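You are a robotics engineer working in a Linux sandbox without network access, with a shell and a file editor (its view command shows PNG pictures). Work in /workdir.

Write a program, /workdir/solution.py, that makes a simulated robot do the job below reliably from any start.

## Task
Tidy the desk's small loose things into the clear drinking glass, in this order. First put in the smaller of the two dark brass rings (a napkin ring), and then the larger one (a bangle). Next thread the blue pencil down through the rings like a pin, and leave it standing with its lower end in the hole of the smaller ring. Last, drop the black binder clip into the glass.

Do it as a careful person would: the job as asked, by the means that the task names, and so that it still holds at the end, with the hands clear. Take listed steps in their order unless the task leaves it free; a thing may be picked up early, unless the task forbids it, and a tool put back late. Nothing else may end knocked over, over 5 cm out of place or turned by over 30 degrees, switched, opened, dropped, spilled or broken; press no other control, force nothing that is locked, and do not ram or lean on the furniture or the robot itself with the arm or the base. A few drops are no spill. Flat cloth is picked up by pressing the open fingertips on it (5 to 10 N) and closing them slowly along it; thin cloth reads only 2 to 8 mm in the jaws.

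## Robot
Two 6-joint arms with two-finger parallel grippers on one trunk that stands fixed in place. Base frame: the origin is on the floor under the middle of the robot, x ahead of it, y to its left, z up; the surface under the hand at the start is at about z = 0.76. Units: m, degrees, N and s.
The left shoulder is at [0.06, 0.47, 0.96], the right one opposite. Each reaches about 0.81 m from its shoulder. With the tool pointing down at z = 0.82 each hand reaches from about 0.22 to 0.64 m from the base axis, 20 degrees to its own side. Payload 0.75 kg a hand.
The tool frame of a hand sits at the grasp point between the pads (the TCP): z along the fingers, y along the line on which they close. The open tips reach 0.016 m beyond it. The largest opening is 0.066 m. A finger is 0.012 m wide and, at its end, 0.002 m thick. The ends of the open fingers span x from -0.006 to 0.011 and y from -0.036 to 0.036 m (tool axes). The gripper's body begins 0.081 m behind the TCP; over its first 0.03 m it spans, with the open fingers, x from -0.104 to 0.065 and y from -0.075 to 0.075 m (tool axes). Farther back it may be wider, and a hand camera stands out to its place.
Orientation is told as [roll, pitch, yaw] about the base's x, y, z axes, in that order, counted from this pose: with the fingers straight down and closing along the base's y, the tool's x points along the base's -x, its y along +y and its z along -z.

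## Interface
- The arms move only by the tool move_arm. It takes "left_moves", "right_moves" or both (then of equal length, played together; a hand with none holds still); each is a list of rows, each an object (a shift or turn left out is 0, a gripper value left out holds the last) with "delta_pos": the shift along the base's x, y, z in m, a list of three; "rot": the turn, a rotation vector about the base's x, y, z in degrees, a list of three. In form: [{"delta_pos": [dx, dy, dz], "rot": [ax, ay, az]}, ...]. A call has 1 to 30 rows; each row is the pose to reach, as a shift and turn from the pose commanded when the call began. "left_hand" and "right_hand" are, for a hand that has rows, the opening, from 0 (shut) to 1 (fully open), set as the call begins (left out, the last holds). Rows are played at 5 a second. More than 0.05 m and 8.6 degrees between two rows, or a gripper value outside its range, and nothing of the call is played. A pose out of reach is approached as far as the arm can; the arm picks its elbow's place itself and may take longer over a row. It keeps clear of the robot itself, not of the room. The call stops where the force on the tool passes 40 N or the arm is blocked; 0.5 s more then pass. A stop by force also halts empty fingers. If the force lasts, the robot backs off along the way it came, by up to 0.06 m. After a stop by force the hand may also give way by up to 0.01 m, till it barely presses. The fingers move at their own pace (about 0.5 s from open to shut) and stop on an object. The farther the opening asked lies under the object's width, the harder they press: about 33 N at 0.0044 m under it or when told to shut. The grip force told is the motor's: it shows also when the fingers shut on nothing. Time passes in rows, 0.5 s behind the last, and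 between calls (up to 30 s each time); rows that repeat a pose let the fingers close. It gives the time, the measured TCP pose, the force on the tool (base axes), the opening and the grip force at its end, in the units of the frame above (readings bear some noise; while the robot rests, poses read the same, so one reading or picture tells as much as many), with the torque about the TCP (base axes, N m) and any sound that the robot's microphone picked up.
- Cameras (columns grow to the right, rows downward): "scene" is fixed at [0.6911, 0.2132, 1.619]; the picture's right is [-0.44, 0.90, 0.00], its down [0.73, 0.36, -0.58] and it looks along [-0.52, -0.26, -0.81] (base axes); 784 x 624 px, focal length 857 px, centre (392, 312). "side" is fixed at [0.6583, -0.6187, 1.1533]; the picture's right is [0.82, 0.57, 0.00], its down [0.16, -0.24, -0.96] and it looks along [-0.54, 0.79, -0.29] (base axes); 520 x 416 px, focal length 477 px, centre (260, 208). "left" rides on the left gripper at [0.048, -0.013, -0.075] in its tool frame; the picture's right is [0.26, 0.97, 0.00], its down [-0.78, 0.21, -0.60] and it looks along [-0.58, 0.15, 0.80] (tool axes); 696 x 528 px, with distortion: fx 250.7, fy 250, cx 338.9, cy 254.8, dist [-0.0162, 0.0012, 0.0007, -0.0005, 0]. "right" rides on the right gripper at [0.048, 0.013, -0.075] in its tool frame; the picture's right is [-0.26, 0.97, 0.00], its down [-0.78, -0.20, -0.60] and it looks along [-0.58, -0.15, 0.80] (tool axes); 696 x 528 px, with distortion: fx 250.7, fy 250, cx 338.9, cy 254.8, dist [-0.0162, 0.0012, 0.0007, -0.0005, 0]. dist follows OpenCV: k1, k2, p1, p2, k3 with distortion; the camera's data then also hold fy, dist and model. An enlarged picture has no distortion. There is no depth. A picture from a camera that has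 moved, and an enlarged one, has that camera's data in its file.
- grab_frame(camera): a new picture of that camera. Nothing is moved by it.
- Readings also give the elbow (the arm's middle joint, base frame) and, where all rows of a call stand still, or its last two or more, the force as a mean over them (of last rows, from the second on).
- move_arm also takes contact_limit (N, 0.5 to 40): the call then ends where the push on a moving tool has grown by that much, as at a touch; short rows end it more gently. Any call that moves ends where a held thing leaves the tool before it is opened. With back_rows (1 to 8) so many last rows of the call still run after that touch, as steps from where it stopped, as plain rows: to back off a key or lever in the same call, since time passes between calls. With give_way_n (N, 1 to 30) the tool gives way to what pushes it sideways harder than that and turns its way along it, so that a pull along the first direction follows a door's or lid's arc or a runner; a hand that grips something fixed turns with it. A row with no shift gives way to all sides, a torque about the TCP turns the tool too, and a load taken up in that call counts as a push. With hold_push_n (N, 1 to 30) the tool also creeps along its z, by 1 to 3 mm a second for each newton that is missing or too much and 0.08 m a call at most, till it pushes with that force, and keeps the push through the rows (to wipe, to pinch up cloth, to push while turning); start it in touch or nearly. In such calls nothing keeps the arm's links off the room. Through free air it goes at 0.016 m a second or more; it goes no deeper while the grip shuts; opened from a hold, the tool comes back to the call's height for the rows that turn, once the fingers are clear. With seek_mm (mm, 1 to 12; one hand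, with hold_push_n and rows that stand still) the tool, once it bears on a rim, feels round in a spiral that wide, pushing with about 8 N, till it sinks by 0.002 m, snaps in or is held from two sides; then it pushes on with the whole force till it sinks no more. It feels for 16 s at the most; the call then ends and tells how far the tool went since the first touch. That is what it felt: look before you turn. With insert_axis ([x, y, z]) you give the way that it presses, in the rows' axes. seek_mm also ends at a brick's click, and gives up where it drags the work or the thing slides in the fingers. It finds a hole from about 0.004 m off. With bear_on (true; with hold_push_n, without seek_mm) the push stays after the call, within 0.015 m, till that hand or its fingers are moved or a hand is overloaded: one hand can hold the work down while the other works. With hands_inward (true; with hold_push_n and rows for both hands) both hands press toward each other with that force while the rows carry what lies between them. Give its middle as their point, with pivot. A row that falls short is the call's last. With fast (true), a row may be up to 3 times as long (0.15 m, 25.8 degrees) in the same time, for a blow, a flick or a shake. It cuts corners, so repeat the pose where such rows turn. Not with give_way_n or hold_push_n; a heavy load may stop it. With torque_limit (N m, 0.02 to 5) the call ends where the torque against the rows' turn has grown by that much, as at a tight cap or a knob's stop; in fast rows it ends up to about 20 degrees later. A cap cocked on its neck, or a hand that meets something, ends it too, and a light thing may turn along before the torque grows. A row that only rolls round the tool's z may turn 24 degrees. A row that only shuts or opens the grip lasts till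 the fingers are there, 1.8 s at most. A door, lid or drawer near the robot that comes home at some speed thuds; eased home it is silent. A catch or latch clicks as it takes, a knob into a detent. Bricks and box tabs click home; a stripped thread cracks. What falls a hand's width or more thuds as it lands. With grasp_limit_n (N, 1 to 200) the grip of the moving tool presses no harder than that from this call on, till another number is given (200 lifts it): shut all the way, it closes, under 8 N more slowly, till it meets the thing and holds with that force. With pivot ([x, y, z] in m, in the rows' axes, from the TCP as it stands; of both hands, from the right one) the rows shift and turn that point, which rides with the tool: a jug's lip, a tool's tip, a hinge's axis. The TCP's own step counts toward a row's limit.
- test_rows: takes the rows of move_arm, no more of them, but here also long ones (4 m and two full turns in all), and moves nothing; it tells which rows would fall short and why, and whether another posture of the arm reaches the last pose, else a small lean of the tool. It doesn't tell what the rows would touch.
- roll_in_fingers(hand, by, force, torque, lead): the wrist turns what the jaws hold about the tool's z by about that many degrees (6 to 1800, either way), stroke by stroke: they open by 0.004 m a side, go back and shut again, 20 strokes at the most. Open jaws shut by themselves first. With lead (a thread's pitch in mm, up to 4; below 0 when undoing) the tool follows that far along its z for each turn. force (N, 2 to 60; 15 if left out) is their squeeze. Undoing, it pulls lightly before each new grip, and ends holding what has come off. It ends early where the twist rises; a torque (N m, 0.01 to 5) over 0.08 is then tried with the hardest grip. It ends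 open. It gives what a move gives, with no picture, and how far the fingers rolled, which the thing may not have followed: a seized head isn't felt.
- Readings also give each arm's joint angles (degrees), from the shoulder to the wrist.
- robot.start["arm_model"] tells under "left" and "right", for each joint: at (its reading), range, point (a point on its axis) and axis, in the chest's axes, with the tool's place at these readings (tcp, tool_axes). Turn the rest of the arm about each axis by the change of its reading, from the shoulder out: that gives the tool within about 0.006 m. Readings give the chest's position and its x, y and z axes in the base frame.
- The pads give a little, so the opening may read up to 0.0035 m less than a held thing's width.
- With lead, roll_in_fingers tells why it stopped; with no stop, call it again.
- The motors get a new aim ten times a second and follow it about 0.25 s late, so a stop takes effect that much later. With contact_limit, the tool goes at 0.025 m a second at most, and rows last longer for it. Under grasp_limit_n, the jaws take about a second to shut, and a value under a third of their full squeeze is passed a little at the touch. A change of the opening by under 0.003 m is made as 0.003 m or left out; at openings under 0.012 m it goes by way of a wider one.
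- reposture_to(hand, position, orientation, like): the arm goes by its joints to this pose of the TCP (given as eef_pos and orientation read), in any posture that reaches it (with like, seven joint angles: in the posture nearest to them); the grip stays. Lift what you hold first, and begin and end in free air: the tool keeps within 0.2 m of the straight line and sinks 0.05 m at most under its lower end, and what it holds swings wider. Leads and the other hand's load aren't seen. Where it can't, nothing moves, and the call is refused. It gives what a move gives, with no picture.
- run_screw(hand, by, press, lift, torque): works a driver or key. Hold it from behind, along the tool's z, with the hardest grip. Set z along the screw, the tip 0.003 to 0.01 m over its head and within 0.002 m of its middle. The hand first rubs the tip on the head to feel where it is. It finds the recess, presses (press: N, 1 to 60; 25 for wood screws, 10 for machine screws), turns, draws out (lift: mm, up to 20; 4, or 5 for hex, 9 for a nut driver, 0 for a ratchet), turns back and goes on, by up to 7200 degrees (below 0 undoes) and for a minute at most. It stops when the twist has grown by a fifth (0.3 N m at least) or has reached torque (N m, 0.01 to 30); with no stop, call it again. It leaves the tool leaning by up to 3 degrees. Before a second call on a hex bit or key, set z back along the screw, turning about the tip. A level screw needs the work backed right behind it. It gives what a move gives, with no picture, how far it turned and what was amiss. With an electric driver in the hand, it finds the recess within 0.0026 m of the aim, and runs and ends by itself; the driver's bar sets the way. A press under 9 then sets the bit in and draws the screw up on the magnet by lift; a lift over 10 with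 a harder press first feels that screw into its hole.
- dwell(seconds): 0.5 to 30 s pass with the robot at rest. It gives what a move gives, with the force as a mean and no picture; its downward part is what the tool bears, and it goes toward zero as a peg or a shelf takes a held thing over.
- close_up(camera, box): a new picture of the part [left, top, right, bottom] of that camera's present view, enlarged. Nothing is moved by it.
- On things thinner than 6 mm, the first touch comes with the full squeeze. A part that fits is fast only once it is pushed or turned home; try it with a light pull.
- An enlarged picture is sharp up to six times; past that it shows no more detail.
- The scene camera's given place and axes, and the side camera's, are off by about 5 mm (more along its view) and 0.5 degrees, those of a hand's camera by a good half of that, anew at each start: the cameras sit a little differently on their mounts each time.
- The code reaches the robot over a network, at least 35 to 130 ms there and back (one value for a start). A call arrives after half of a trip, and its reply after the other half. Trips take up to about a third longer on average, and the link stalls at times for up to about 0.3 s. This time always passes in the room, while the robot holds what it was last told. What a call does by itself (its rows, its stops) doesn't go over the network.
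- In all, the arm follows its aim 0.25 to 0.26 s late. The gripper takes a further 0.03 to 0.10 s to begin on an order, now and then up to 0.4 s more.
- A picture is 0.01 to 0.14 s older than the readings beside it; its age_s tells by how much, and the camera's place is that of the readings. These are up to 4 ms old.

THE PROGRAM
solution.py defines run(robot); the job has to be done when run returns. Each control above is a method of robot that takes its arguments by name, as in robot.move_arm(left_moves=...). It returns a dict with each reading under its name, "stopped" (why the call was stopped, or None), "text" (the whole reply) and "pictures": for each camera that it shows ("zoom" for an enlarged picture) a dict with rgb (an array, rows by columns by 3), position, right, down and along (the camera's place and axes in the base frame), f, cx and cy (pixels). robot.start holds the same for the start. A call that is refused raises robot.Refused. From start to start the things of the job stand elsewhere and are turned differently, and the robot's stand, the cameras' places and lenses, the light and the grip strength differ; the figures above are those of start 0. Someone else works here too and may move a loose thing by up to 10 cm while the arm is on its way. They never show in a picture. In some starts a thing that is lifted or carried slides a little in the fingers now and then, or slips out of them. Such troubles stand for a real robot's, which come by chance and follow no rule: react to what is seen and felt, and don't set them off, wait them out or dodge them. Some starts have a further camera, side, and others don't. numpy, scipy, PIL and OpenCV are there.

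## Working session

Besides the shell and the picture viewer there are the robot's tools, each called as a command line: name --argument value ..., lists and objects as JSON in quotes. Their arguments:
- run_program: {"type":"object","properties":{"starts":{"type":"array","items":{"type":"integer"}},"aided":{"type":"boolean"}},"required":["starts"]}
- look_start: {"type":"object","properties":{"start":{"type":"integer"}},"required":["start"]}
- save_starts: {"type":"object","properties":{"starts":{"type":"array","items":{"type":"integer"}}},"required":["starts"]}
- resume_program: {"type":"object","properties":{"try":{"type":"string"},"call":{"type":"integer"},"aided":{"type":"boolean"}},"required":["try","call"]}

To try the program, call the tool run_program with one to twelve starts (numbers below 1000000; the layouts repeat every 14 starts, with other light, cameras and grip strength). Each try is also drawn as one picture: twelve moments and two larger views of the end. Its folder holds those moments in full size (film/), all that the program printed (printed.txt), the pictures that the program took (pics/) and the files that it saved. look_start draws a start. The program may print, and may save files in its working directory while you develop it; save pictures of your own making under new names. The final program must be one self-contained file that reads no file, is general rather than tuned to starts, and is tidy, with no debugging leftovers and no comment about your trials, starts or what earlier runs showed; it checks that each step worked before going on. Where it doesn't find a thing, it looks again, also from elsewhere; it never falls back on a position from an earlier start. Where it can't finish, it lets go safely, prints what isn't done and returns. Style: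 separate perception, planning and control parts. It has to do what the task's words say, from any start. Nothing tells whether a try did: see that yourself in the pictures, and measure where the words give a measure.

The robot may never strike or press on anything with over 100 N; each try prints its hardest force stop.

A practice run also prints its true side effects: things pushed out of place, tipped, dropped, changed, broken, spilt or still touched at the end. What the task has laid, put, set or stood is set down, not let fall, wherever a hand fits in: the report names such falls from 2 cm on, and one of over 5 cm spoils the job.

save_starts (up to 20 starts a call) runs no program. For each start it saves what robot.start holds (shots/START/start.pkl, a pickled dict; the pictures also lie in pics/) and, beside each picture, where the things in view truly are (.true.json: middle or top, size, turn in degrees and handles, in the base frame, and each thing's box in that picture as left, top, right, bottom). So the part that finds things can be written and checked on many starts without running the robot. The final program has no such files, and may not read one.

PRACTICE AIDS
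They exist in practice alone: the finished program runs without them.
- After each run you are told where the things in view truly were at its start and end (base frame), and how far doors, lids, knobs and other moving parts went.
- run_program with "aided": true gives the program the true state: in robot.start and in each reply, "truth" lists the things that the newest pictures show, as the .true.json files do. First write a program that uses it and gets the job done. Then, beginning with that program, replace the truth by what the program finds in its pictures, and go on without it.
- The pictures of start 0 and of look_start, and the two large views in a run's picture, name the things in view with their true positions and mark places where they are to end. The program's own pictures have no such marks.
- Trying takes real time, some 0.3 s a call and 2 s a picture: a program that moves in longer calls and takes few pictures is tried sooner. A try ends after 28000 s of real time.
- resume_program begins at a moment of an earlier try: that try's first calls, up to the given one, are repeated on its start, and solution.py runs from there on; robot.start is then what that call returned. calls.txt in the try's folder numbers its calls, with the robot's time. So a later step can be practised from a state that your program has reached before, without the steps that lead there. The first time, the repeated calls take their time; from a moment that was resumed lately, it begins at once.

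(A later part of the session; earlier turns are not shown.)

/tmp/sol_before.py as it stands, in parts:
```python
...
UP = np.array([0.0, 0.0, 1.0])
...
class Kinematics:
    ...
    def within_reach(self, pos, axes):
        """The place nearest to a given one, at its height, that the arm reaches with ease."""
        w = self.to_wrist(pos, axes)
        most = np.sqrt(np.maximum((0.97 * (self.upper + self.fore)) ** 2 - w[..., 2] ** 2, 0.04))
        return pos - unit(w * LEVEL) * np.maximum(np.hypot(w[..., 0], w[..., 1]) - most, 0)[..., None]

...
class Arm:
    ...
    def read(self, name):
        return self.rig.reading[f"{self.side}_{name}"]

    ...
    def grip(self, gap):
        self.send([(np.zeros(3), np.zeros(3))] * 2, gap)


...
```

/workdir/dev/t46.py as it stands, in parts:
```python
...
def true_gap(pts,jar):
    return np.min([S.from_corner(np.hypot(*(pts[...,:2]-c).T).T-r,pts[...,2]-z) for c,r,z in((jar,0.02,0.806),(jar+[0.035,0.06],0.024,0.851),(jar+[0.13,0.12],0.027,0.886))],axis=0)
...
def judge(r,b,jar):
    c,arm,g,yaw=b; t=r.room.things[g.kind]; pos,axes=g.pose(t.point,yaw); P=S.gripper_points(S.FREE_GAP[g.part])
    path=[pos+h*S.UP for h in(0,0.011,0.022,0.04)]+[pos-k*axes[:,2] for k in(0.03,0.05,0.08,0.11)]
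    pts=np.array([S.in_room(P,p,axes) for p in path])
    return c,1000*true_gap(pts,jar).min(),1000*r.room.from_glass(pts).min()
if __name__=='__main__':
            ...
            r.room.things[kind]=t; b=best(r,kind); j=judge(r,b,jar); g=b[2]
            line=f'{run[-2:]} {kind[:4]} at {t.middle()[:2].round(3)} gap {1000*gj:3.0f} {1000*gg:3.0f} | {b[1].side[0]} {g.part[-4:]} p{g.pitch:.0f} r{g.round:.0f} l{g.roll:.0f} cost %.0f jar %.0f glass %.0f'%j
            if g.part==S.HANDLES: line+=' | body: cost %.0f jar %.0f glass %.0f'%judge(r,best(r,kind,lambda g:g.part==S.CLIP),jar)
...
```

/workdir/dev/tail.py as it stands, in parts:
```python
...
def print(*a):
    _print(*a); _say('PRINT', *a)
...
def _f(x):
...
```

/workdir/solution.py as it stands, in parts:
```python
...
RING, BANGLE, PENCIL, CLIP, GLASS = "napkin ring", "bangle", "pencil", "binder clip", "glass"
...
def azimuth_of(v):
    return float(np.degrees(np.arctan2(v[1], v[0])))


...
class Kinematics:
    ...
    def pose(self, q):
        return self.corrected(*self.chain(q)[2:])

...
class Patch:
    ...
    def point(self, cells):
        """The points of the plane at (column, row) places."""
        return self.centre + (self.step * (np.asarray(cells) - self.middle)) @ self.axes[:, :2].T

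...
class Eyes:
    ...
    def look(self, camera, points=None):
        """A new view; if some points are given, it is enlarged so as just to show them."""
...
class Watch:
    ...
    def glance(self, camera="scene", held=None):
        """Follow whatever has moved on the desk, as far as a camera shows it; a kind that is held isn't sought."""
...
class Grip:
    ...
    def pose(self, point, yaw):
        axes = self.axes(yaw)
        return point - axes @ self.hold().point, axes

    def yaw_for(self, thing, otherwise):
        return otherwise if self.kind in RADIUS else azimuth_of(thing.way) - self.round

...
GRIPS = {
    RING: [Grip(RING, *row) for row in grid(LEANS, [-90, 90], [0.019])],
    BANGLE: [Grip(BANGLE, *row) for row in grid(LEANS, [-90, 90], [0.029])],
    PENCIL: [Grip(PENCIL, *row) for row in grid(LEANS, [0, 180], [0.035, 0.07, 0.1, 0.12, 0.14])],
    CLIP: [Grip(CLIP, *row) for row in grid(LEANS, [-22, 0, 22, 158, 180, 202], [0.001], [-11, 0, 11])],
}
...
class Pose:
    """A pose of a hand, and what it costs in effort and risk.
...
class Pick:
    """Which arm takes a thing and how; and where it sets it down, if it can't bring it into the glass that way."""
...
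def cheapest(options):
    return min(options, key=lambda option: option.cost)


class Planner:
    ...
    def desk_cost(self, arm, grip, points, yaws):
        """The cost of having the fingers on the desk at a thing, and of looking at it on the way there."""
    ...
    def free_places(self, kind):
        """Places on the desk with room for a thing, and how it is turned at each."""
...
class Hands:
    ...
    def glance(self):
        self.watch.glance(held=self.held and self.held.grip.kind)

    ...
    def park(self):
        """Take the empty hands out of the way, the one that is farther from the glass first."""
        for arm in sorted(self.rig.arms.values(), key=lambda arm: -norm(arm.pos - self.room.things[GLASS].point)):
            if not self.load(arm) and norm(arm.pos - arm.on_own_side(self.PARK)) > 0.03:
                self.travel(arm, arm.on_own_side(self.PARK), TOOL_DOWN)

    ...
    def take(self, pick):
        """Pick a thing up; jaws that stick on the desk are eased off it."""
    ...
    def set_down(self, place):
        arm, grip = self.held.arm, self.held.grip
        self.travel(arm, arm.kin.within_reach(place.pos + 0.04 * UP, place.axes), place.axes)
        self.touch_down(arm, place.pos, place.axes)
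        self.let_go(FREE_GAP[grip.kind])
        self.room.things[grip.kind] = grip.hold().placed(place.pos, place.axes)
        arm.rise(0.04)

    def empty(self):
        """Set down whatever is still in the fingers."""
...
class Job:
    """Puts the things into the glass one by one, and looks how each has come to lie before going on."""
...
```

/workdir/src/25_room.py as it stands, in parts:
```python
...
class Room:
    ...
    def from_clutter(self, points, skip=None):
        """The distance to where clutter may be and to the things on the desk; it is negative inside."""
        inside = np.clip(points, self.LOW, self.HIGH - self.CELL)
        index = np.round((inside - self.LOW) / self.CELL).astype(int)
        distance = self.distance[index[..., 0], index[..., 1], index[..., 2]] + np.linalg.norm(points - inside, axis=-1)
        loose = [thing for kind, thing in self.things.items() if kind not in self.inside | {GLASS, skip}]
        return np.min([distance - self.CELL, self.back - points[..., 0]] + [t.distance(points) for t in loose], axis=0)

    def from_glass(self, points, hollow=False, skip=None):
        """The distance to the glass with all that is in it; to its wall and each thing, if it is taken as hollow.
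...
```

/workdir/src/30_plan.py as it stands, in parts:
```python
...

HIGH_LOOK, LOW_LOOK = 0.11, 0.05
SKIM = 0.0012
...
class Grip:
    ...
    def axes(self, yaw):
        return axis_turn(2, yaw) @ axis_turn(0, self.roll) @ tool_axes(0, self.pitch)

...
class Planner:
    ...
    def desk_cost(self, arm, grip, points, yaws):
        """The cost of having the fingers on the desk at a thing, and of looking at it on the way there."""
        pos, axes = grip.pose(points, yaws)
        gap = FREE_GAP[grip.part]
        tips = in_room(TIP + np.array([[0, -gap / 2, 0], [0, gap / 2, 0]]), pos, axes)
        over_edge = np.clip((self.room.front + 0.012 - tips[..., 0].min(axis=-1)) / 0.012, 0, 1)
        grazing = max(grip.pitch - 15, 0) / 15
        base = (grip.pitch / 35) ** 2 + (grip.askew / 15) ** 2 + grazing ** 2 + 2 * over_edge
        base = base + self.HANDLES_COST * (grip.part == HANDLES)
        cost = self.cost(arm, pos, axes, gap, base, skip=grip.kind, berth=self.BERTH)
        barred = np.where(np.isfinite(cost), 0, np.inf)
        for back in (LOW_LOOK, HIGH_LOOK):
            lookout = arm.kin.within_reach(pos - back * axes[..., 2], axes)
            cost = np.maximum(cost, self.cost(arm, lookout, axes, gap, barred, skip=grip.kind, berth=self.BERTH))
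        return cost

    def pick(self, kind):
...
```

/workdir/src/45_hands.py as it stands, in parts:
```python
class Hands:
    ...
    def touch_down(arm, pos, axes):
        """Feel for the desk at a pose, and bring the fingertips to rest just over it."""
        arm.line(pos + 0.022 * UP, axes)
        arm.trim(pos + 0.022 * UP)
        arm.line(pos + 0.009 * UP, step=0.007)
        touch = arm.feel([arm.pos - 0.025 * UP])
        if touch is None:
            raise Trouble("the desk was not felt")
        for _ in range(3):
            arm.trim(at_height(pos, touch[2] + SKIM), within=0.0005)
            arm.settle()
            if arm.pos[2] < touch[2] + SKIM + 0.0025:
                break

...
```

```bash
cd /workdir; python - <<'E'
import re
p='src/30_plan.py'; s=open(p).read()
old='''        for back in (LOW_LOOK, HIGH_LOOK):
            lookout = arm.kin.within_reach(pos - back * axes[..., 2], axes)
            cost = np.maximum(cost, self.cost(arm, lookout, axes, gap, barred, skip=grip.kind, berth=self.BERTH))
        return cost
'''
new='''        for shift in (POISE * UP, -LOW_LOOK * axes[..., 2], -HIGH_LOOK * axes[..., 2]):
            passed = arm.kin.within_reach(pos + shift, axes)
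            cost = np.maximum(cost, self.cost(arm, passed, axes, gap, barred, skip=grip.kind, berth=self.BERTH))
        return cost
'''
assert old in s
s=s.replace(old,new).replace("HIGH_LOOK, LOW_LOOK = 0.11, 0.05","HIGH_LOOK, LOW_LOOK, POISE = 0.11, 0.05, 0.022")
open(p,'w').write(s)
p='src/45_hands.py'; s=open(p).read()
s=s.replace("pos + 0.022 * UP","pos + POISE * UP")
open(p,'w').write(s)
p='dev/t46.py'; s=open(p).read()
s=s.replace("return c,1000*true_gap(pts,jar).min(),1000*r.room.from_glass(pts).min()",
"""G=true_gap(pts,jar); i,k=np.unravel_index(G.argmin(),G.shape)
    return c,1000*G.min(),1000*r.room.from_glass(pts).min(),i,str(P[k].round(3)),1000*r.room.from_clutter(pts[i,k],g.kind)""").replace("cost %.0f jar %.0f glass %.0f","cost %.0f jar %.0f glass %.0f at %d %s known %.0f")
open(p,'w').write(s)
E
cd dev; time python t46.py 12 044_start84 2>&1 | cut -c1-250; sed -n 200,280p ../src/25_room.py
```

```text
84 bind at [ 0.49  -0.034] gap  11  49 | r dles p10 r0 l-11 cost 22 jar 15 glass 16 at 0 [ 0.019 -0.032 -0.029] known 0 | body: cost 79 jar 0 glass 40 at 0 [ 0.014  0.037 -0.009] known -16
84 bind at [ 0.495 -0.071] gap  25  89 | r dles p0 r180 l-11 cost 13 jar 20 glass 30 at 0 [-0.013 -0.031 -0.024] known 22 | body: cost 14 jar 12 glass 46 at 0 [ 0.015  0.038 -0.014] known 10
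84 bind at [ 0.545 -0.117] gap  31 151 | r clip p-30 r180 l11 cost 15 jar 60 glass 99 at 0 [ 0.008 -0.028  0.016] known 58
84 bind at [ 0.489 -0.036] gap  15  56 | r clip p-38 r202 l-11 cost 22 jar 2 glass 50 at 0 [0.01  0.032 0.006] known 0
84 bind at [ 0.492 -0.064] gap  20  77 | r clip p-20 r0 l0 cost 10 jar 3 glass 44 at 0 [ 0.018  0.042 -0.024] known 0
84 bind at [ 0.512 -0.057] gap   8  90 | r clip p20 r180 l0 cost 5 jar 22 glass 21 at 0 [-0.002  0.028  0.016] known 16
84 bind at [ 0.468 -0.009] gap  17  36 | r clip p10 r180 l-11 cost 18 jar 28 glass 19 at 0 [ 0.02  -0.075 -0.072] known 17
84 bind at [ 0.575 -0.071] gap   9 153 | r clip p-38 r180 l0 cost 79 jar 18 glass 130 at 0 [ 0.008 -0.028  0.016] known 17
84 bind at [ 0.546 -0.099] gap  32 134 | r clip p-20 r0 l0 cost 5 jar 9 glass 49 at 0 [ 0.018 -0.042 -0.024] known 8
84 bind at [ 0.553 -0.083] gap  15 117 | r clip p-20 r-22 l-11 cost 22 jar -2 glass 44 at 0 [ 0.002 -0.042 -0.014] known 3
84 bind at [0.463 0.024] gap  34  25 | r dles p10 r202 l-11 cost 33 jar 11 glass 13 at 0 [ 0.02  -0.075 -0.072] known 3 | body: cost 41 jar 13 glass 11 at 0 [-0.021  0.047 -0.054] known 0
84 bind at [ 0.495 -0.074] gap  22  86 | r clip p10 r0 l0 cost 12 jar 15 glass 17 at 0 [-0.014  0.043 -0.029] known 8
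        paper = (light > np.median(light[sample]) + 0.5) * (1 - wood)
        for thing in self.things.values():
            centres, radius = thing.spine()
            if thing.kind == GLASS:
                centres = np.vstack([centres, centres - [0, 0, RIM_Z - DESK_Z]])
            balls = centres[:, None] + (radius + 0.006) * np.vstack([circle(1.0, 8), UP])
            cv2.fillConvexPoly(wood, cv2.convexHull(view.project(balls.reshape(-1, 3)).astype(np.int32)), 1)
        return cv2.erode(wood * view.clear, np.ones((3, 3))), paper * view.clear

    def mistakes(self, thing):
        """Whether a sighting is likely of some other small black thing, which was there beside the clip."""
        near = any(norm(thing.point - other.point) < 0.035 for other in self.lookalikes)
        return thing.kind == CLIP and thing.score < 0.56 and near

    def from_clutter(self, points, skip=None):
        """The distance to where clutter may be and to the things on the desk; it is negative inside."""
        inside = np.clip(points, self.LOW, self.HIGH - self.CELL)
        index = np.round((inside - self.LOW) / self.CELL).astype(int)
        distance = self.distance[index[..., 0], index[..., 1], index[..., 2]] + np.linalg.norm(points - inside, axis=-1)
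        loose = [thing for kind, thing in self.things.items() if kind not in self.inside | {GLASS, skip}]
        return np.min([distance - self.CELL, self.back - points[..., 0]] + [t.distance(points) for t in loose], axis=0)

    def from_glass(self, points, hollow=False, skip=None):
        """The distance to the glass with all that is in it; to its wall and each thing, if it is taken as hollow.

        What lies under the pencil counts as filled, since a hand could not rise from there.
        """
        out = np.linalg.norm((points - self.things[GLASS].point)[..., :2], axis=-1) - 0.038
        over = points[..., 2] - RIM_Z
        if hollow:
            distance = np.hypot(out - 0.055 * np.minimum(over, 0), np.maximum(over, 0)) - 0.002
        else:
            distance = from_corner(out, over) - 0.002
        if BANGLE in self.inside - {skip}:
            distance = np.minimum(distance, self.things[BANGLE].distance(points))
        if PENCIL in self.inside - {skip}:
            tip, up = self.things[PENCIL].point, -self.things[PENCIL].way
            along = np.clip((points - tip) @ (up * LEVEL) / max(up @ (up * LEVEL), 1e-4), 0, PENCIL_LENGTH)
            raised = at_height(points, np.maximum(points[..., 2], tip[2] + along * up[2]))
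            distance = np.minimum(distance, self.things[PENCIL].distance(raised))
        return distance

    def from_sweep(self, points):
        """The distance to all the space into which the pencil may lean, unless it is known to lie on the desk."""
        if PENCIL in self.things and PENCIL not in self.inside:
            return self.from_glass(points)
        out = np.linalg.norm((points - self.things[GLASS].point)[..., :2], axis=-1) - 0.07
        return from_corner(out, points[..., 2] - FLOOR_Z - PENCIL_LENGTH)

    def from_stand(self, points):
        return from_corner(points[..., 0] - self.STAND_FRONT, points[..., 2] - self.STAND_TOP)

    def relief(self):
        """The heights at which something that falls into the glass is stopped, for a narrow and a wide margin.

        It is a map of 1 mm cells, with the glass's axis in the middle.
        """
        steps = np.arange(-60, 61) * 0.001
        places = grid(steps, steps).reshape(len(steps), len(steps), 2)
        layers = []
        for margin in (0.0005, 0.003):
            top = np.where(np.linalg.norm(places, axis=-1) > 0.035 - margin, RIM_Z + margin, FLOOR_Z + 2 * TUBE)
            for kind in self.inside - {RING}:
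                centres, radius = self.things[kind].spine()
                centres = np.vstack([centres, centres[:1]]) if kind in RADIUS else centres
                for centre in np.linspace(centres[:-1], centres[1:], 5).reshape(-1, 3):
                    bulge = (radius + margin) ** 2 - ((places + (self.things[GLASS].point - centre)[:2]) ** 2).sum(-1)
                    top = np.where(bulge > 0, np.maximum(top, centre[2] + np.sqrt(np.abs(bulge))), top)
            layers.append(top)
        return np.stack(layers, axis=-1).astype(np.float32)

    def follow_glass(self, glass):
        """Take a new place of the glass, with all that is in it; gives how far that is from the old one."""
        shift = (glass.point - self.things[GLASS].point) * LEVEL
        for kind in self.inside | {GLASS}:
            self.things[kind] = replace(self.things[kind], point=self.things[kind].point + shift)
        return norm(shift)
real	1m44.041s
user	1m42.428s
sys	0m2.140s
```

```bash
cd /workdir; python - <<'E'
p='src/30_plan.py'; s=open(p).read()
old='''        for back in (LOW_LOOK, HIGH_LOOK):
            lookout = arm.kin.within_reach(pos - back * axes[..., 2], axes)
            cost = np.maximum(cost, self.cost(arm, lookout, axes, gap, barred, skip=grip.kind, berth=self.BERTH))
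        return cost
'''
new='''        for shift in (POISE * UP, -LOW_LOOK * axes[..., 2], -HIGH_LOOK * axes[..., 2]):
            passed = arm.kin.within_reach(pos + shift, axes)
            cost = np.maximum(cost, self.cost(arm, passed, axes, gap, barred, skip=grip.kind, berth=self.BERTH))
        return cost
'''
assert new in s
s=s.replace(new,old).replace("HIGH_LOOK, LOW_LOOK, POISE = 0.11, 0.05, 0.022","HIGH_LOOK, LOW_LOOK = 0.11, 0.05")
open(p,'w').write(s)
p='src/45_hands.py'; s=open(p).read()
s=s.replace("pos + POISE * UP","pos + 0.022 * UP")
open(p,'w').write(s)
E
grep -n "CLIP_BODY =\|CLIP_WIRE =" -A3 src/20_things.py; cat src/27_watch.py; ls dev; cat dev/force_mend.py | head -30
```

```text
144:CLIP_BODY = np.array([[x, y, z] for y in (-0.016, 0.016)
145-                      for x, z in ((-0.0105, -0.006), (0.011, -0.006), (-0.006, 0.0095), (0.011, -0.002))])
146:CLIP_WIRE = np.array([[0.017, -0.005], [0.036, -0.0057], [0.040, -0.003],
147-                      [0.040, 0.003], [0.036, 0.0057], [0.017, 0.005]])
148-
149-


class Watch:
    """Keeps the room's things up to date from new pictures."""

    def __init__(self, eyes, room):
        self.eyes, self.room = eyes, room
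        self.earlier = eyes.sight("scene").moved(-room.things[GLASS].point)

    def glance(self, camera="scene", held=None):
        """Follow whatever has moved on the desk, as far as a camera shows it; a kind that is held isn't sought."""
        view = self.eyes.look(camera)
        self.glass_moved(view)
        for kind in [kind for kind in SURE if kind not in self.room.inside | {GLASS, held}]:
            known = self.room.things.get(kind)
            thing = known and spot(view, kind, known.middle(), (0.025, 0.025)) or spot(view, kind)
            if not thing or known and known.apart(thing) < 0.012:
                continue
            if not (self.behind_glass(view, thing) or self.room.mistakes(thing)):
                self.room.things[kind] = thing

    def glass_moved(self, view=None):
        """Follow the glass if the scene camera, or a given view, shows it elsewhere; tells whether that is far."""
        view, known = view or self.eyes.look("scene"), self.room.things[GLASS]
        glass = spot(view, GLASS, known.point, (0.025, 0.025)) or spot(view, GLASS, demand=1.15)
        return glass is not None and known.apart(glass) > 0.006 and self.room.follow_glass(glass) > 0.03

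    def behind_glass(self, view, thing):
        """Whether a thing that seems to lie on the desk may be in the glass instead."""
        centres = thing.spine()[0]
        rays = np.linspace(centres, [on_plane(view, centre, RIM_Z) for centre in centres], 10)
        return (self.room.from_glass(rays).min(axis=0) < 0).mean() > 0.25

    def thing(self, side, kind):
        """The thing that a hand is over, from that hand's camera; or None."""
        known = self.room.things[kind]
        view = self.eyes.look(side)
        thing = spot(view, kind, known.middle(), (0.03, 0.03), 0.5, known.way)
        if thing is None:
            thing = spot(view, kind, known.middle(), (0.13, 0.13))
            return None if thing is None or self.room.mistakes(thing) else thing
        return thing

    def glass(self, side, load, higher):
        """The glass, from the camera of a hand over it, to which it may seem higher than it is; or None.

        A weak match will do where no other is found.
        """
        view = self.eyes.look(side)
        if load:
            hide_thing(view, load)
        search = partial(spot, view.moved(-higher * UP), GLASS, self.room.things[GLASS].point)
        glass = search((0.025, 0.025), 0.4) or search((0.13, 0.13)) or search((0.025, 0.025), 0.4, demand=0.85)
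        return glass and replace(glass, point=glass.point + higher * UP)

    def aligned(self, camera, kinds, top):
        """A list of one enlarged view of the glass and some height over it; it is empty if the glass isn't seen.

        The view is brought into agreement with the glass and with some kinds of ring in it.
        """
        glass, reach = self.room.things[GLASS], 0.02 if camera == "scene" else 0.035
        rings = [self.room.things[kind] for kind in kinds if kind in self.room.inside]
        box = glass.point + np.vstack([circle(0.04 + reach, 8) + height * UP for height in (-0.08, top)])
        view, match = align(self.eyes.look(camera, box), glass, rings, reach)
        return [view] if match > (0.36, 0.3, 0.27)[len(rings)] else []

    def note_glass(self):
        """Keep a view of the glass, with the rim's middle as its origin, to tell later what is new in it."""
        for view in self.aligned("scene", (RING,), 0.12):
            self.earlier = view.moved(-self.room.things[GLASS].point)

    def in_glass(self, views, kind, demand=1.0):
        """Note how some views show a thing in the glass or on its mouth, if they do so well enough."""
        rim = self.room.things[GLASS].point
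        floor = rim + (FLOOR_Z - REST_Z[GLASS]) * UP
        if kind == RING:
            sideways = np.arange(-2, 3) * 0.004
            thing = fit_ring(views, Thing(kind, floor + TUBE * UP), (sideways, sideways, [0, 0.008, 0.016]),
                             np.arange(-60, 61, 20))
        elif kind == BANGLE:
            heights = np.arange(-0.03, 0.011, 0.004)
            thing = fit_ring(views, Thing(kind, rim), ([0], [0], heights), np.arange(-80, 81, 10))
        elif kind == PENCIL:
            thing = fit_standing_pencil(views, floor)
        else:
            thing = fit_dropped_clip(views, self.earlier.moved(rim), floor)
        if thing.score > demand * IN_GLASS[kind] and norm((thing.point - rim)[:2]) < RADIUS[GLASS]:
            self.room.things[kind] = thing
            self.room.inside.add(kind)
__pycache__
cliplib.py
clips.pkl
collect.py
ctl0.py
data.py
dist.py
drops.pkl
env.py
ev.sh
feat.py
force_mend.py
held.pkl
heldlib.py
kin0.py
lay.py
lg.sh
lib0.py
lp.py
mk.sh
mkrooms.py
mock.py
mocks.sh
pens.pkl
plot.py
pm.py
probe_drop.py
rec.py
rep.py
t1.py
t10.py
t11.py
t12.py
t13.py
t14.py
t15.py
t16.py
t17.py
t18.py
t19.py
t2.py
t20.py
t21.py
t22.py
t23.py
t24.py
t25.py
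t26.py
t27.py
t28.py
t29.py
t3.py
t30.py
t31.py
t32.py
t33.py
t34.py
t35.py
t36.py
t37.py
t38.py
t39.py
t4.py
t40.py
t41.py
t42.py
t43.py
t44.py
t45.py
t46.py
t5.py
t6.py
t7.py
t8.py
t9.py
tail.py
td.py
tips.py
tips2.py
tp.py
x1.py
zs.py

_needs = Job.needs_mending; _forced = []
def _force(self, kind):
    if kind == PENCIL and not _forced:
        _forced.append(1); self.inspect(RING, by_far_hand=True); self.pencil_strays(); return True
    return _needs(self, kind)
Job.needs_mending = _force
```

```bash
cd /workdir; cat > dev/probe_handles.py <<'E'

def _probe(self, kind):
    if kind != RING: return
    rng = np.random.default_rng(int(1e5 * self.room.things[CLIP].point[0]))
    done = 0
    for _ in range(200):
        if done >= 6: break
        grips = [g for g in GRIPS[CLIP] if g.part == HANDLES]
        if done < 2: grips = [g for g in grips if not g.roll and (done or not g.askew)]
        grip = grips[rng.integers(len(grips))]
        if CLIP not in self.room.things:
            self.hands.empty(); self.hands.park(); self.watch.glance()
        thing = self.room.things[CLIP]
        yaw = grip.yaw_for(thing, 0)
        pick = cheapest(Pick(arm, grip, yaw, self.planner.desk_cost(arm, grip, thing.point, np.atleast_1d(yaw))[0]) for arm in self.rig.arms.values())
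        if pick.cost > 14: continue
        done += 1
        try:
            self.hands.park()
            self.hands.take(pick)
            gap = pick.arm.gap
            self.eyes.look(pick.arm.side)
            points, turns = self.planner.free_places(CLIP)
            cost = self.planner.desk_cost(pick.arm, grip, points, turns - grip.round) + rng.uniform(0, 3, len(turns))
            i = np.argmin(cost)
            self.hands.set_down(Pose(*grip.pose(points[i], turns[i] - grip.round)))
            self.hands.park(); want = self.room.things[CLIP]; self.watch.glance()
            print('OK', _f(grip), f'gap {gap:.4f}', 'want', _f(want), round(azimuth_of(want.way)), 'true', _truth.get('binder clip'))
        except Trouble as trouble:
            print('BAD', _f(grip), trouble)
            self.hands.empty(); self.hands.park(); self.watch.glance()
Job.do = _probe
Job.fault = lambda self, kind: None
E
cat src/*.py dev/tail.py dev/probe_handles.py > solution.py
```

```text
(no output)
```

run_program --starts '[0,3,5]' --aided true

```text
start 0: the program ran to its end; ended at 304 s after 219 calls; force stops 0; side effects: none; picture: runs/046_start0/film.png
truly, at the start (base frame, m): napkin ring middle [0.239, -0.02, 0.766], turned 6.0 degrees; tumbler middle [0.391, 0.005, 0.806], turned 66.0 degrees; brass bangle middle [0.275, -0.122, 0.766], turned 121.0 degrees; pencil middle [0.239, 0.182, 0.764], turned 73.0 degrees; binder clip middle [0.484, -0.068, 0.768], turned 14.0 degrees; lid middle [0.575, 0.03, 0.844], turned -90.0 degrees; lid middle [0.54, -0.03, 0.799], turned -90.0 degrees; vitamin bottle middle [0.575, 0.03, 0.804], turned -90.0 degrees; balm jar middle [0.54, -0.03, 0.781], turned -90.0 degrees; stapled report middle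 [0.5, 0.32, 0.773], turned -70.0 degrees; file folder middle [0.55, 0.302, 0.798], turned 58.0 degrees; file folder middle [0.51, 0.326, 0.781], turned 14.0 degrees; lid middle [0.67, 0.09, 0.879], turned -90.0 degrees; letter middle [0.55, 0.32, 0.803], its own corners [[0.374, 0.313, 0.803], [0.512, 0.148, 0.803], [0.726, 0.327, 0.803], [0.587, 0.492, 0.803]], 100% lying open; stapled report middle [0.54, 0.32, 0.79], turned -30.0 degrees; file folder middle [0.47, 0.35, 0.764], turned -30.0 degrees
truly, at the end (base frame, m): napkin ring middle [0.239, -0.02, 0.766], turned 6.0 degrees; tumbler middle [0.391, 0.005, 0.806], turned 66.0 degrees; brass bangle middle [0.275, -0.122, 0.766], turned 121.0 degrees; pencil middle [0.239, 0.182, 0.764], turned 73.0 degrees; binder clip middle [0.506, -0.095, 0.768], turned 160.0 degrees; letter middle [0.41, -0.445, 0.787], its own corners [[0.273, -0.368, 0.79], [0.301, -0.555, 0.77], [0.547, -0.522, 0.789], [0.518, -0.335, 0.766]], 100% lying open; stapled manual middle [0.425, -0.41, 0.763], turned -82.0 degrees; keyboard middle [0.445, -0.525, 0.778], turned -52.0 degrees; file folder middle [0.47, 0.35, 0.764], turned -30.0 degrees; file folder middle [0.51, 0.326, 0.781], turned 14.0 degrees; stapled report middle [0.5, 0.32, 0.773], turned -70.0 degrees; letter middle [0.55, 0.32, 0.803], its own corners [[0.374, 0.313, 0.803], [0.512, 0.148, 0.803], [0.726, 0.327, 0.803], [0.587, 0.492, 0.803]], 100% lying open; stapled report middle [0.54, 0.32, 0.79], turned -30.0 degrees; file folder middle [0.55, 0.302, 0.798], turned 58.0 degrees; legal pad middle [0.37, -0.68, 0.763], turned 10.0 degrees; monitor power key middle [0.661, -0.442, 0.863], slid to -0.0 (shut 0.0, open 0.003)
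truly, parts that move: keyboard enter key slides from 0 (shut) to 3 (open) mm: -0 at the start, -0 to -0 on the way, -0 at the end; keyboard print key slides from 0 (shut) to 3 (open) mm: -0 at the start, -0 to -0 on the way, -0 at the end; computer backup key slides from 0 (shut) to 3 (open) mm: -0 at the start, -0 to -0 on the way, -0 at the end; disc tray slides from 0 (shut) to 140 (open) mm: 0 at the start, 0 to 0 on the way, 0 at the end; monitor power key slides from 0 (shut) to 3 (open) mm: -0 at the start, -0 to -0 on the way, -0 at the end
BAD G(binder p-38 r180 b-0.029 l0) the binder clip is not where it was
OK G(binder p30 r0 b-0.029 l0) gap 0.0133 want <binder [ 0.46  -0.16   0.766] [ 0.  1. -0.] s0.00> 90 true ([0.458, -0.144, 0.768], 2.0, 0)
OK G(binder p10 r180 b-0.029 l0) gap 0.0132 want <binder [ 0.46  -0.12   0.766] [-0.5  -0.87  0.  ] s0.00> -120 true ([0.45, -0.142, 0.768], 152.0, 0)
BAD G(binder p30 r158 b-0.029 l-11) the fingers missed the binder clip
OK G(binder p-10 r202 b-0.029 l0) gap 0.0133 want <binder [ 0.38  -0.16   0.766] [-0.87 -0.5  -0.  ] s0.00> -150 true ([0.37, -0.177, 0.768], 99.0, 0)
OK G(binder p-20 r22 b-0.029 l0) gap 0.0132 want <binder [ 0.5   -0.08   0.766] [-0. -1. -0.] s0.00> -90 true ([0.506, -0.095, 0.768], 160.0, 0)

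start 3: the program ran to its end; ended at 44 s after 14 calls; force stops 0; side effects: none; picture: runs/046_start3/film.png
truly, at the start (base frame, m): napkin ring middle [0.337, -0.112, 0.766], turned -177.0 degrees; tumbler middle [0.396, 0.072, 0.806], turned 77.0 degrees; brass bangle middle [0.422, -0.054, 0.766], turned -98.0 degrees; pencil middle [0.272, 0.172, 0.764], turned -104.0 degrees; binder clip middle [0.53, 0.008, 0.768], turned -166.0 degrees; lid middle [0.575, 0.13, 0.844], turned -90.0 degrees; letter middle [0.41, -0.345, 0.787], its own corners [[0.273, -0.268, 0.79], [0.301, -0.455, 0.77], [0.547, -0.422, 0.789], [0.518, -0.235, 0.766]], 100% lying open; stapled manual middle [0.425, -0.31, 0.763], turned -82.0 degrees; lid middle [0.54, 0.07, 0.799], turned -90.0 degrees; monitor middle [0.7, -0.115, 0.975], turned -88.0 degrees; usb stick middle [0.54, -0.1, 0.764], turned -20.0 degrees; vitamin bottle middle [0.575, 0.13, 0.804], turned -90.0 degrees; balm jar middle [0.54, 0.07, 0.781], turned -90.0 degrees; lid middle [0.67, 0.19, 0.879], turned -90.0 degrees; keyboard middle [0.445, -0.425, 0.778], turned -52.0 degrees; file folder middle [0.55, 0.402, 0.798], turned 58.0 degrees
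truly, at the end (base frame, m): napkin ring middle [0.337, -0.112, 0.766], turned -177.0 degrees; tumbler middle [0.396, 0.072, 0.806], turned 77.0 degrees; brass bangle middle [0.422, -0.054, 0.766], turned -98.0 degrees; pencil middle [0.272, 0.172, 0.764], turned -104.0 degrees; binder clip middle [0.53, 0.008, 0.768], turned -166.0 degrees; letter middle [0.41, -0.345, 0.787], its own corners [[0.273, -0.268, 0.79], [0.301, -0.455, 0.77], [0.547, -0.422, 0.789], [0.518, -0.235, 0.766]], 100% lying open; keyboard middle [0.445, -0.425, 0.778], turned -52.0 degrees; keyboard enter key middle [0.485, -0.472, 0.786], slid to -0.0 (shut 0.0, open 0.003); stapled manual middle [0.425, -0.31, 0.763], turned -82.0 degrees; file folder middle [0.47, 0.45, 0.764], turned -30.0 degrees; legal pad middle [0.37, -0.58, 0.763], turned 10.0 degrees; file folder middle [0.51, 0.426, 0.781], turned 14.0 degrees; stapled report middle [0.5, 0.42, 0.773], turned -70.0 degrees; letter middle [0.55, 0.42, 0.803], its own corners [[0.374, 0.413, 0.803], [0.513, 0.248, 0.803], [0.726, 0.427, 0.803], [0.588, 0.592, 0.803]], 100% lying open; stapled report middle [0.54, 0.42, 0.79], turned -30.0 degrees; file folder middle [0.55, 0.402, 0.798], turned 58.0 degrees
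truly, parts that move: monitor power key slides from 0 (shut) to 3 (open) mm: -0 at the start, -0 to -0 on the way, -0 at the end; keyboard enter key slides from 0 (shut) to 3 (open) mm: -0 at the start, -0 to -0 on the way, -0 at the end

start 5: the program ran to its end; ended at 45 s after 14 calls; force stops 0; side effects: none; picture: runs/046_start5/film.png
truly, at the start (base frame, m): napkin ring middle [0.394, -0.091, 0.766], turned -115.0 degrees; tumbler middle [0.43, 0.0, 0.806], turned -90.0 degrees; brass bangle middle [0.506, -0.208, 0.766], turned 36.0 degrees; pencil middle [0.392, 0.098, 0.764], turned -30.0 degrees; binder clip middle [0.512, -0.068, 0.768], turned 87.0 degrees; letter middle [0.51, -0.445, 0.787], its own corners [[0.373, -0.368, 0.79], [0.401, -0.555, 0.77], [0.647, -0.522, 0.789], [0.618, -0.335, 0.766]], 100% lying open; stapled manual middle [0.525, -0.41, 0.763], turned -82.0 degrees; usb stick middle [0.64, -0.2, 0.764], turned -20.0 degrees; lid middle [0.64, -0.03, 0.799], turned -90.0 degrees; monitor middle [0.8, -0.215, 0.975], turned -88.0 degrees; balm jar middle [0.64, -0.03, 0.781], turned -90.0 degrees; keyboard middle [0.545, -0.525, 0.778], turned -52.0 degrees; lid middle [0.675, 0.03, 0.844], turned -90.0 degrees
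truly, at the end (base frame, m): napkin ring middle [0.394, -0.091, 0.766], turned -115.0 degrees; tumbler middle [0.43, 0.0, 0.806], turned -90.0 degrees; brass bangle middle [0.506, -0.208, 0.766], turned 36.0 degrees; pencil middle [0.392, 0.098, 0.764], turned -30.0 degrees; binder clip middle [0.512, -0.068, 0.768], turned 87.0 degrees; letter middle [0.51, -0.445, 0.787], its own corners [[0.373, -0.368, 0.79], [0.401, -0.555, 0.77], [0.647, -0.522, 0.789], [0.618, -0.335, 0.766]], 100% lying open; stapled manual middle [0.525, -0.41, 0.763], turned -82.0 degrees; keyboard middle [0.545, -0.525, 0.778], turned -52.0 degrees; file folder middle [0.57, 0.35, 0.764], turned -30.0 degrees; keyboard enter key middle [0.586, -0.572, 0.786], slid to -0.0 (shut 0.0, open 0.003); legal pad middle [0.47, -0.68, 0.763], turned 10.0 degrees; stapled report middle [0.6, 0.32, 0.773], turned -70.0 degrees; file folder middle [0.61, 0.326, 0.781], turned 14.0 degrees; letter middle [0.65, 0.32, 0.803], its own corners [[0.474, 0.313, 0.803], [0.612, 0.148, 0.803], [0.826, 0.327, 0.803], [0.687, 0.492, 0.803]], 100% lying open; stapled report middle [0.64, 0.32, 0.79], turned -30.0 degrees
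truly, parts that move: keyboard enter key slides from 0 (shut) to 3 (open) mm: -0 at the start, -0 to -0 on the way, -0 at the end
```

```bash
cd /workdir; grep -v "   low\|trim\|align" runs/046_start0/log.txt | cut -c1-200 | head -120
```

```text
   0.0 TEXT ["left joints allow a turn about the tool's z of: [220.0, -120.0]"]
   1.3 TEXT ["right joints allow a turn about the tool's z of: [120.0, -220.0]"]
   2.9   TRUE napkin ring [0.239, -0.02, 0.766] 6.0 0
   2.9   TRUE tumbler [0.391, 0.005, 0.806] 66.0 0
   2.9   TRUE brass bangle [0.275, -0.122, 0.766] 121.0 0
   2.9   TRUE pencil [0.239, 0.182, 0.764] 73.0 0
   2.9   TRUE binder clip [0.484, -0.068, 0.768] 14.0 0
   2.9 TEXT ["left joints allow a turn about the tool's z of: [200.0, -140.0]"]
   5.4 TEXT ["right joints allow a turn about the tool's z of: [140.0, -200.0]"]
   7.5 TEXT ["right joints allow a turn about the tool's z of: [160.0, -180.0]"]
  40.9 TEXT ["right joints allow a turn about the tool's z of: [170.0, -180.0]"]
  42.4 travel [right [ 0.3  -0.42  1.06] yaw 0 p 0] -> None | [ 0.2979 -0.4222  1.0618] gap 0.0660 F [12.  4.  6.]
  42.4 TEXT ["left joints allow a turn about the tool's z of: [190.0, -160.0]"]
  45.5 TEXT ["left joints allow a turn about the tool's z of: [180.0, -160.0]"]
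  46.9 travel [left [0.3  0.42 1.06] yaw 0 p 0] -> None | [0.297  0.4217 1.0615] gap 0.0660 F [11. -3.  6.]
  46.9 TEXT ["right joints allow a turn about the tool's z of: [80.0, -260.0]"]
  52.7 TEXT ["right joints allow a turn about the tool's z of: [90.0, -250.0]"]
  54.1 travel [right [ 0.4988 -0.1288  0.8625] yaw 284 p -38 0.0280] -> None | [ 0.4982 -0.1303  0.8629] gap 0.0281 F [4. 2. 5.]
  54.1   pic 0 right call 17
  54.1 thing [right binder clip] -> <binder [ 0.4964 -0.0794  0.766 ] [-0.18  0.98  0.  ] s0.67> 
  55.9   TRUE binder clip [0.418, -0.091, 0.768] 6.0 0
  55.9   pic 1 right call 19
  55.9 thing [right binder clip] -> None 
  55.9 take !! Trouble the binder clip is not where it was 
  55.9 PRINT BAD G(binder p-38 r180 b-0.029 l0) the binder clip is not where it was
  55.9 TEXT ["right joints allow a turn about the tool's z of: [150.0, -190.0]"]
  63.9 TEXT ["right joints allow a turn about the tool's z of: [170.0, -180.0]"]
  65.3 travel [right [ 0.3  -0.42  1.06] yaw 0 p 0] -> None | [ 0.297  -0.4222  1.0632] gap 0.0281 F [12.  4.  6.]
  65.3   pic 2 scene call 22
  65.3 glass_moved [] -> False 
  65.3 glance [] -> None 
  65.3 TEXT ["right joints allow a turn about the tool's z of: [240.0, -100.0]"]
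  71.7 TEXT ["right joints allow a turn about the tool's z of: [260.0, -80.0]"]
  73.1 travel [right [ 0.4199 -0.1369  0.8745] yaw 94 p 30 0.0280] -> None | [ 0.4189 -0.1377  0.8737] gap 0.0281 F [-12.  -9.   3.]
  73.1   pic 3 right call 25
  73.1 thing [right binder clip] -> <binder [ 0.4303 -0.1062  0.766 ] [-0.16  0.99  0.  ] s0.47> 
  73.1 TEXT ["right joints allow a turn about the tool's z of: [270.0, -70.0]"]
  75.0   pic 4 right call 27
  75.0 thing [right binder clip] -> <binder [ 0.4218 -0.1052  0.766 ] [0.02 1.   0.  ] s0.41> 
  75.0 TEXT ["right joints allow a turn about the tool's z of: [260.0, -80.0]"]
  77.2   pic 5 right call 29
  77.2 thing [right binder clip] -> <binder [ 0.4276 -0.1063  0.766 ] [-0.21  0.98  0.  ] s0.45> 
  77.2 TEXT ["right joints allow a turn about the tool's z of: [270.0, -70.0]"]
  78.9   pic 6 right call 31
  78.9 thing [right binder clip] -> <binder [ 0.4237 -0.1068  0.766 ] [-0.07  1.    0.  ] s0.44> 
  78.9   pic 7 scene call 32
  78.9 glass_moved [] -> False 
  78.9 TEXT ["right joints allow a turn about the tool's z of: [260.0, -80.0]"]
  83.5 TEXT ["right joints allow a turn about the tool's z of: [270.0, -80.0]"]
  87.8 feel [] -> [ 0.4236 -0.0823  0.7824] | [ 0.4237 -0.0823  0.7826] gap 0.0279 F [-0.  1. -2.]
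  92.5 grip [0.0000] -> None | [ 0.4216 -0.0829  0.7835] gap 0.0133 F [4. 3. 2.]
  92.5 TEXT ["right joints allow a turn about the tool's z of: [260.0, -80.0]"]
  93.9 take [Pick(right G(binder p30 r0 b-0.029 l0) yaw 94 c3.8 relay None)] -> None | [ 0.4204 -0.0838  0.8097] gap 0.0133 F [ 4.  2. -8.]
  93.9   TRUE binder clip [0.418, -0.093, 0.795] 4.0 1
  93.9   pic 8 right call 48
  93.9 TEXT ["right joints allow a turn about the tool's z of: [260.0, -90.0]"]
  95.6 TEXT ["right joints allow a turn about the tool's z of: [260.0, -80.0]"]
  97.1 travel [right [ 0.46   -0.1357  0.8192] yaw 90 p 30] -> None | [ 0.4594 -0.1379  0.8225] gap 0.0132 F [3. 2. 6.]
  97.1 TEXT ["right joints allow a turn about the tool's z of: [270.0, -80.0]"]
 100.6 TEXT ["right joints allow a turn about the tool's z of: [270.0, -70.0]"]
 104.9 feel [] -> [ 0.4601 -0.1354  0.7836] | [ 0.4616 -0.1351  0.7836] gap 0.0132 F [ 2.  1. -1.]
 109.5 grip [0.0280] -> None | [ 0.4603 -0.1368  0.7853] gap 0.0282 F [-9. -5. -1.]
 109.5 TEXT ["right joints allow a turn about the tool's z of: [260.0, -80.0]"]
 111.0 set_down [Pose([ 0.46   -0.1357  0.7792] yaw 90 p 30 cinf)] -> None 
 111.0 TEXT ["right joints allow a turn about the tool's z of: [180.0, -160.0]"]
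 114.8 TEXT ["right joints allow a turn about the tool's z of: [170.0, -180.0]"]
 116.2 travel [right [ 0.3  -0.42  1.06] yaw 0 p 0] -> None | [ 0.3017 -0.4208  1.0616] gap 0.0282 F [12.  3.  5.]
 116.2   TRUE binder clip [0.458, -0.144, 0.768] 2.0 0
 116.2   pic 9 scene call 68
 116.2 glass_moved [] -> False 
 116.2 glance [] -> None 
 116.2 PRINT OK G(binder p30 r0 b-0.029 l0) gap 0.0133 want <binder [ 0.46  -0.16   0.766] [ 0.  1. -0.] s0.00> 90 true ([0.458, -0.144, 0.768], 2.0, 0)
 116.2 TEXT ["right joints allow a turn about the tool's z of: [60.0, -280.0]"]
 120.4 TEXT ["right joints allow a turn about the tool's z of: [40.0, -300.0]"]
 121.9 travel [right [ 0.46   -0.1123  0.8867] yaw 270 p 10 0.0280] -> None | [ 0.4605 -0.1125  0.8849] gap 0.0282 F [-20. -20.  -3.]
 121.9   pic 10 right call 71
 121.9 thing [right binder clip] -> <binder [ 0.4569 -0.1593  0.766 ] [-0.03  1.    0.  ] s0.67> 
 123.6   pic 11 right call 73
 123.6 thing [right binder clip] -> <binder [ 0.456 -0.16   0.766] [-0.02  1.    0.  ] s0.63> 
 123.6   pic 12 scene call 74
 123.6 glass_moved [] -> False 
 129.6 feel [] -> [ 0.4548 -0.1326  0.7781] | [ 0.4546 -0.1326  0.7783] gap 0.0281 F [-4. -4. -1.]
 132.7 grip [0.0000] -> None | [ 0.4558 -0.1312  0.7798] gap 0.0132 F [3. 3. 1.]
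 133.9 take [Pick(right G(binder p10 r180 b-0.029 l0) yaw -90 c4.3 relay None)] -> None | [ 0.4549 -0.1321  0.8049] gap 0.0132 F [-0. -1. -8.]
 133.9   TRUE binder clip [0.457, -0.145, 0.793] 0.0 0
 133.9   pic 13 right call 85
 133.9 TEXT ["right joints allow a turn about the tool's z of: [190.0, -160.0]"]
 140.9 TEXT ["right joints allow a turn about the tool's z of: [200.0, -150.0]"]
 141.9 TEXT ["right joints allow a turn about the tool's z of: [200.0, -140.0]"]
 143.3 travel [right [ 0.4457 -0.1448  0.8184] yaw 60 p 10] -> None | [ 0.4449 -0.1448  0.8218] gap 0.0132 F [4. 2. 6.]
 143.3 TEXT ["right joints allow a turn about the tool's z of: [210.0, -140.0]"]
 145.2 TEXT ["right joints allow a turn about the tool's z of: [200.0, -140.0]"]
 146.8 TEXT ["right joints allow a turn about the tool's z of: [210.0, -140.0]"]
 151.5 feel [] -> [ 0.4463 -0.1439  0.7819] | [ 0.4461 -0.1436  0.782 ] gap 0.0132 F [-3. -1. -1.]
 155.8 grip [0.0280] -> None | [ 0.447  -0.1454  0.7846] gap 0.0282 F [-4. -3. -0.]
 155.8 TEXT ["right joints allow a turn about the tool's z of: [200.0, -140.0]"]
 157.2 set_down [Pose([ 0.4457 -0.1448  0.7784] yaw 60 p 10 cinf)] -> None 
 157.2 TEXT ["right joints allow a turn about the tool's z of: [170.0, -170.0]"]
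 160.5 TEXT ["right joints allow a turn about the tool's z of: [170.0, -180.0]"]
 161.9 travel [right [ 0.3  -0.42  1.06] yaw 0 p 0] -> None | [ 0.3003 -0.4222  1.0625] gap 0.0282 F [12.  2.  4.]
 161.9   TRUE binder clip [0.45, -0.142, 0.768] 152.0 0
 161.9   pic 14 scene call 106
 161.9 glass_moved [] -> False 
 161.9 glance [] -> None 
 161.9 PRINT OK G(binder p10 r180 b-0.029 l0) gap 0.0132 want <binder [ 0.46  -0.12   0.766] [-0.5  -0.87  0.  ] s0.00> -120 true ([0.45, -0.142, 0.768], 152.0, 0)
 161.9 TEXT ["right joints allow a turn about the tool's z of: [250.0, -100.0]"]
 166.9 TEXT ["right joints allow a turn about the tool's z of: [270.0, -70.0]"]
 168.3 travel [right [ 0.416  -0.2028  0.8751] yaw 82 p 30 0.0280] -> None | [ 0.4134 -0.2036  0.8743] gap 0.0282 F [ 3. -0.  6.]
 168.3   pic 15 right call 109
 168.3 thing [right binder clip] -> <binder [ 0.4702 -0.1311  0.766 ] [-0.48 -0.88  0.  ] s0.60> 
 168.3 TEXT ["right joints allow a turn about the tool's z of: [280.0, -60.0]"]
 170.2   pic 16 right call 111
 170.2 thing [right binder clip] -> <binder [ 0.4633 -0.1344  0.766 ] [-0.5  -0.87  0.  ] s0.49> 
 171.5   pic 17 right call 113
 171.5 thing [right binder clip] -> <binder [ 0.4669 -0.1287  0.766 ] [-0.48 -0.88  0.  ] s0.54> 
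 172.7   pic 18 right call 115
 172.7 thing [right binder clip] -> <binder [ 0.4662 -0.1284  0.766 ] [-0.47 -0.88  0.  ] s0.57> 
 172.7   pic 19 scene call 116
 172.7 glass_moved [] -> False 
 177.8 TEXT ["right joints allow a turn about the tool's z of: [290.0, -60.0]"]
```

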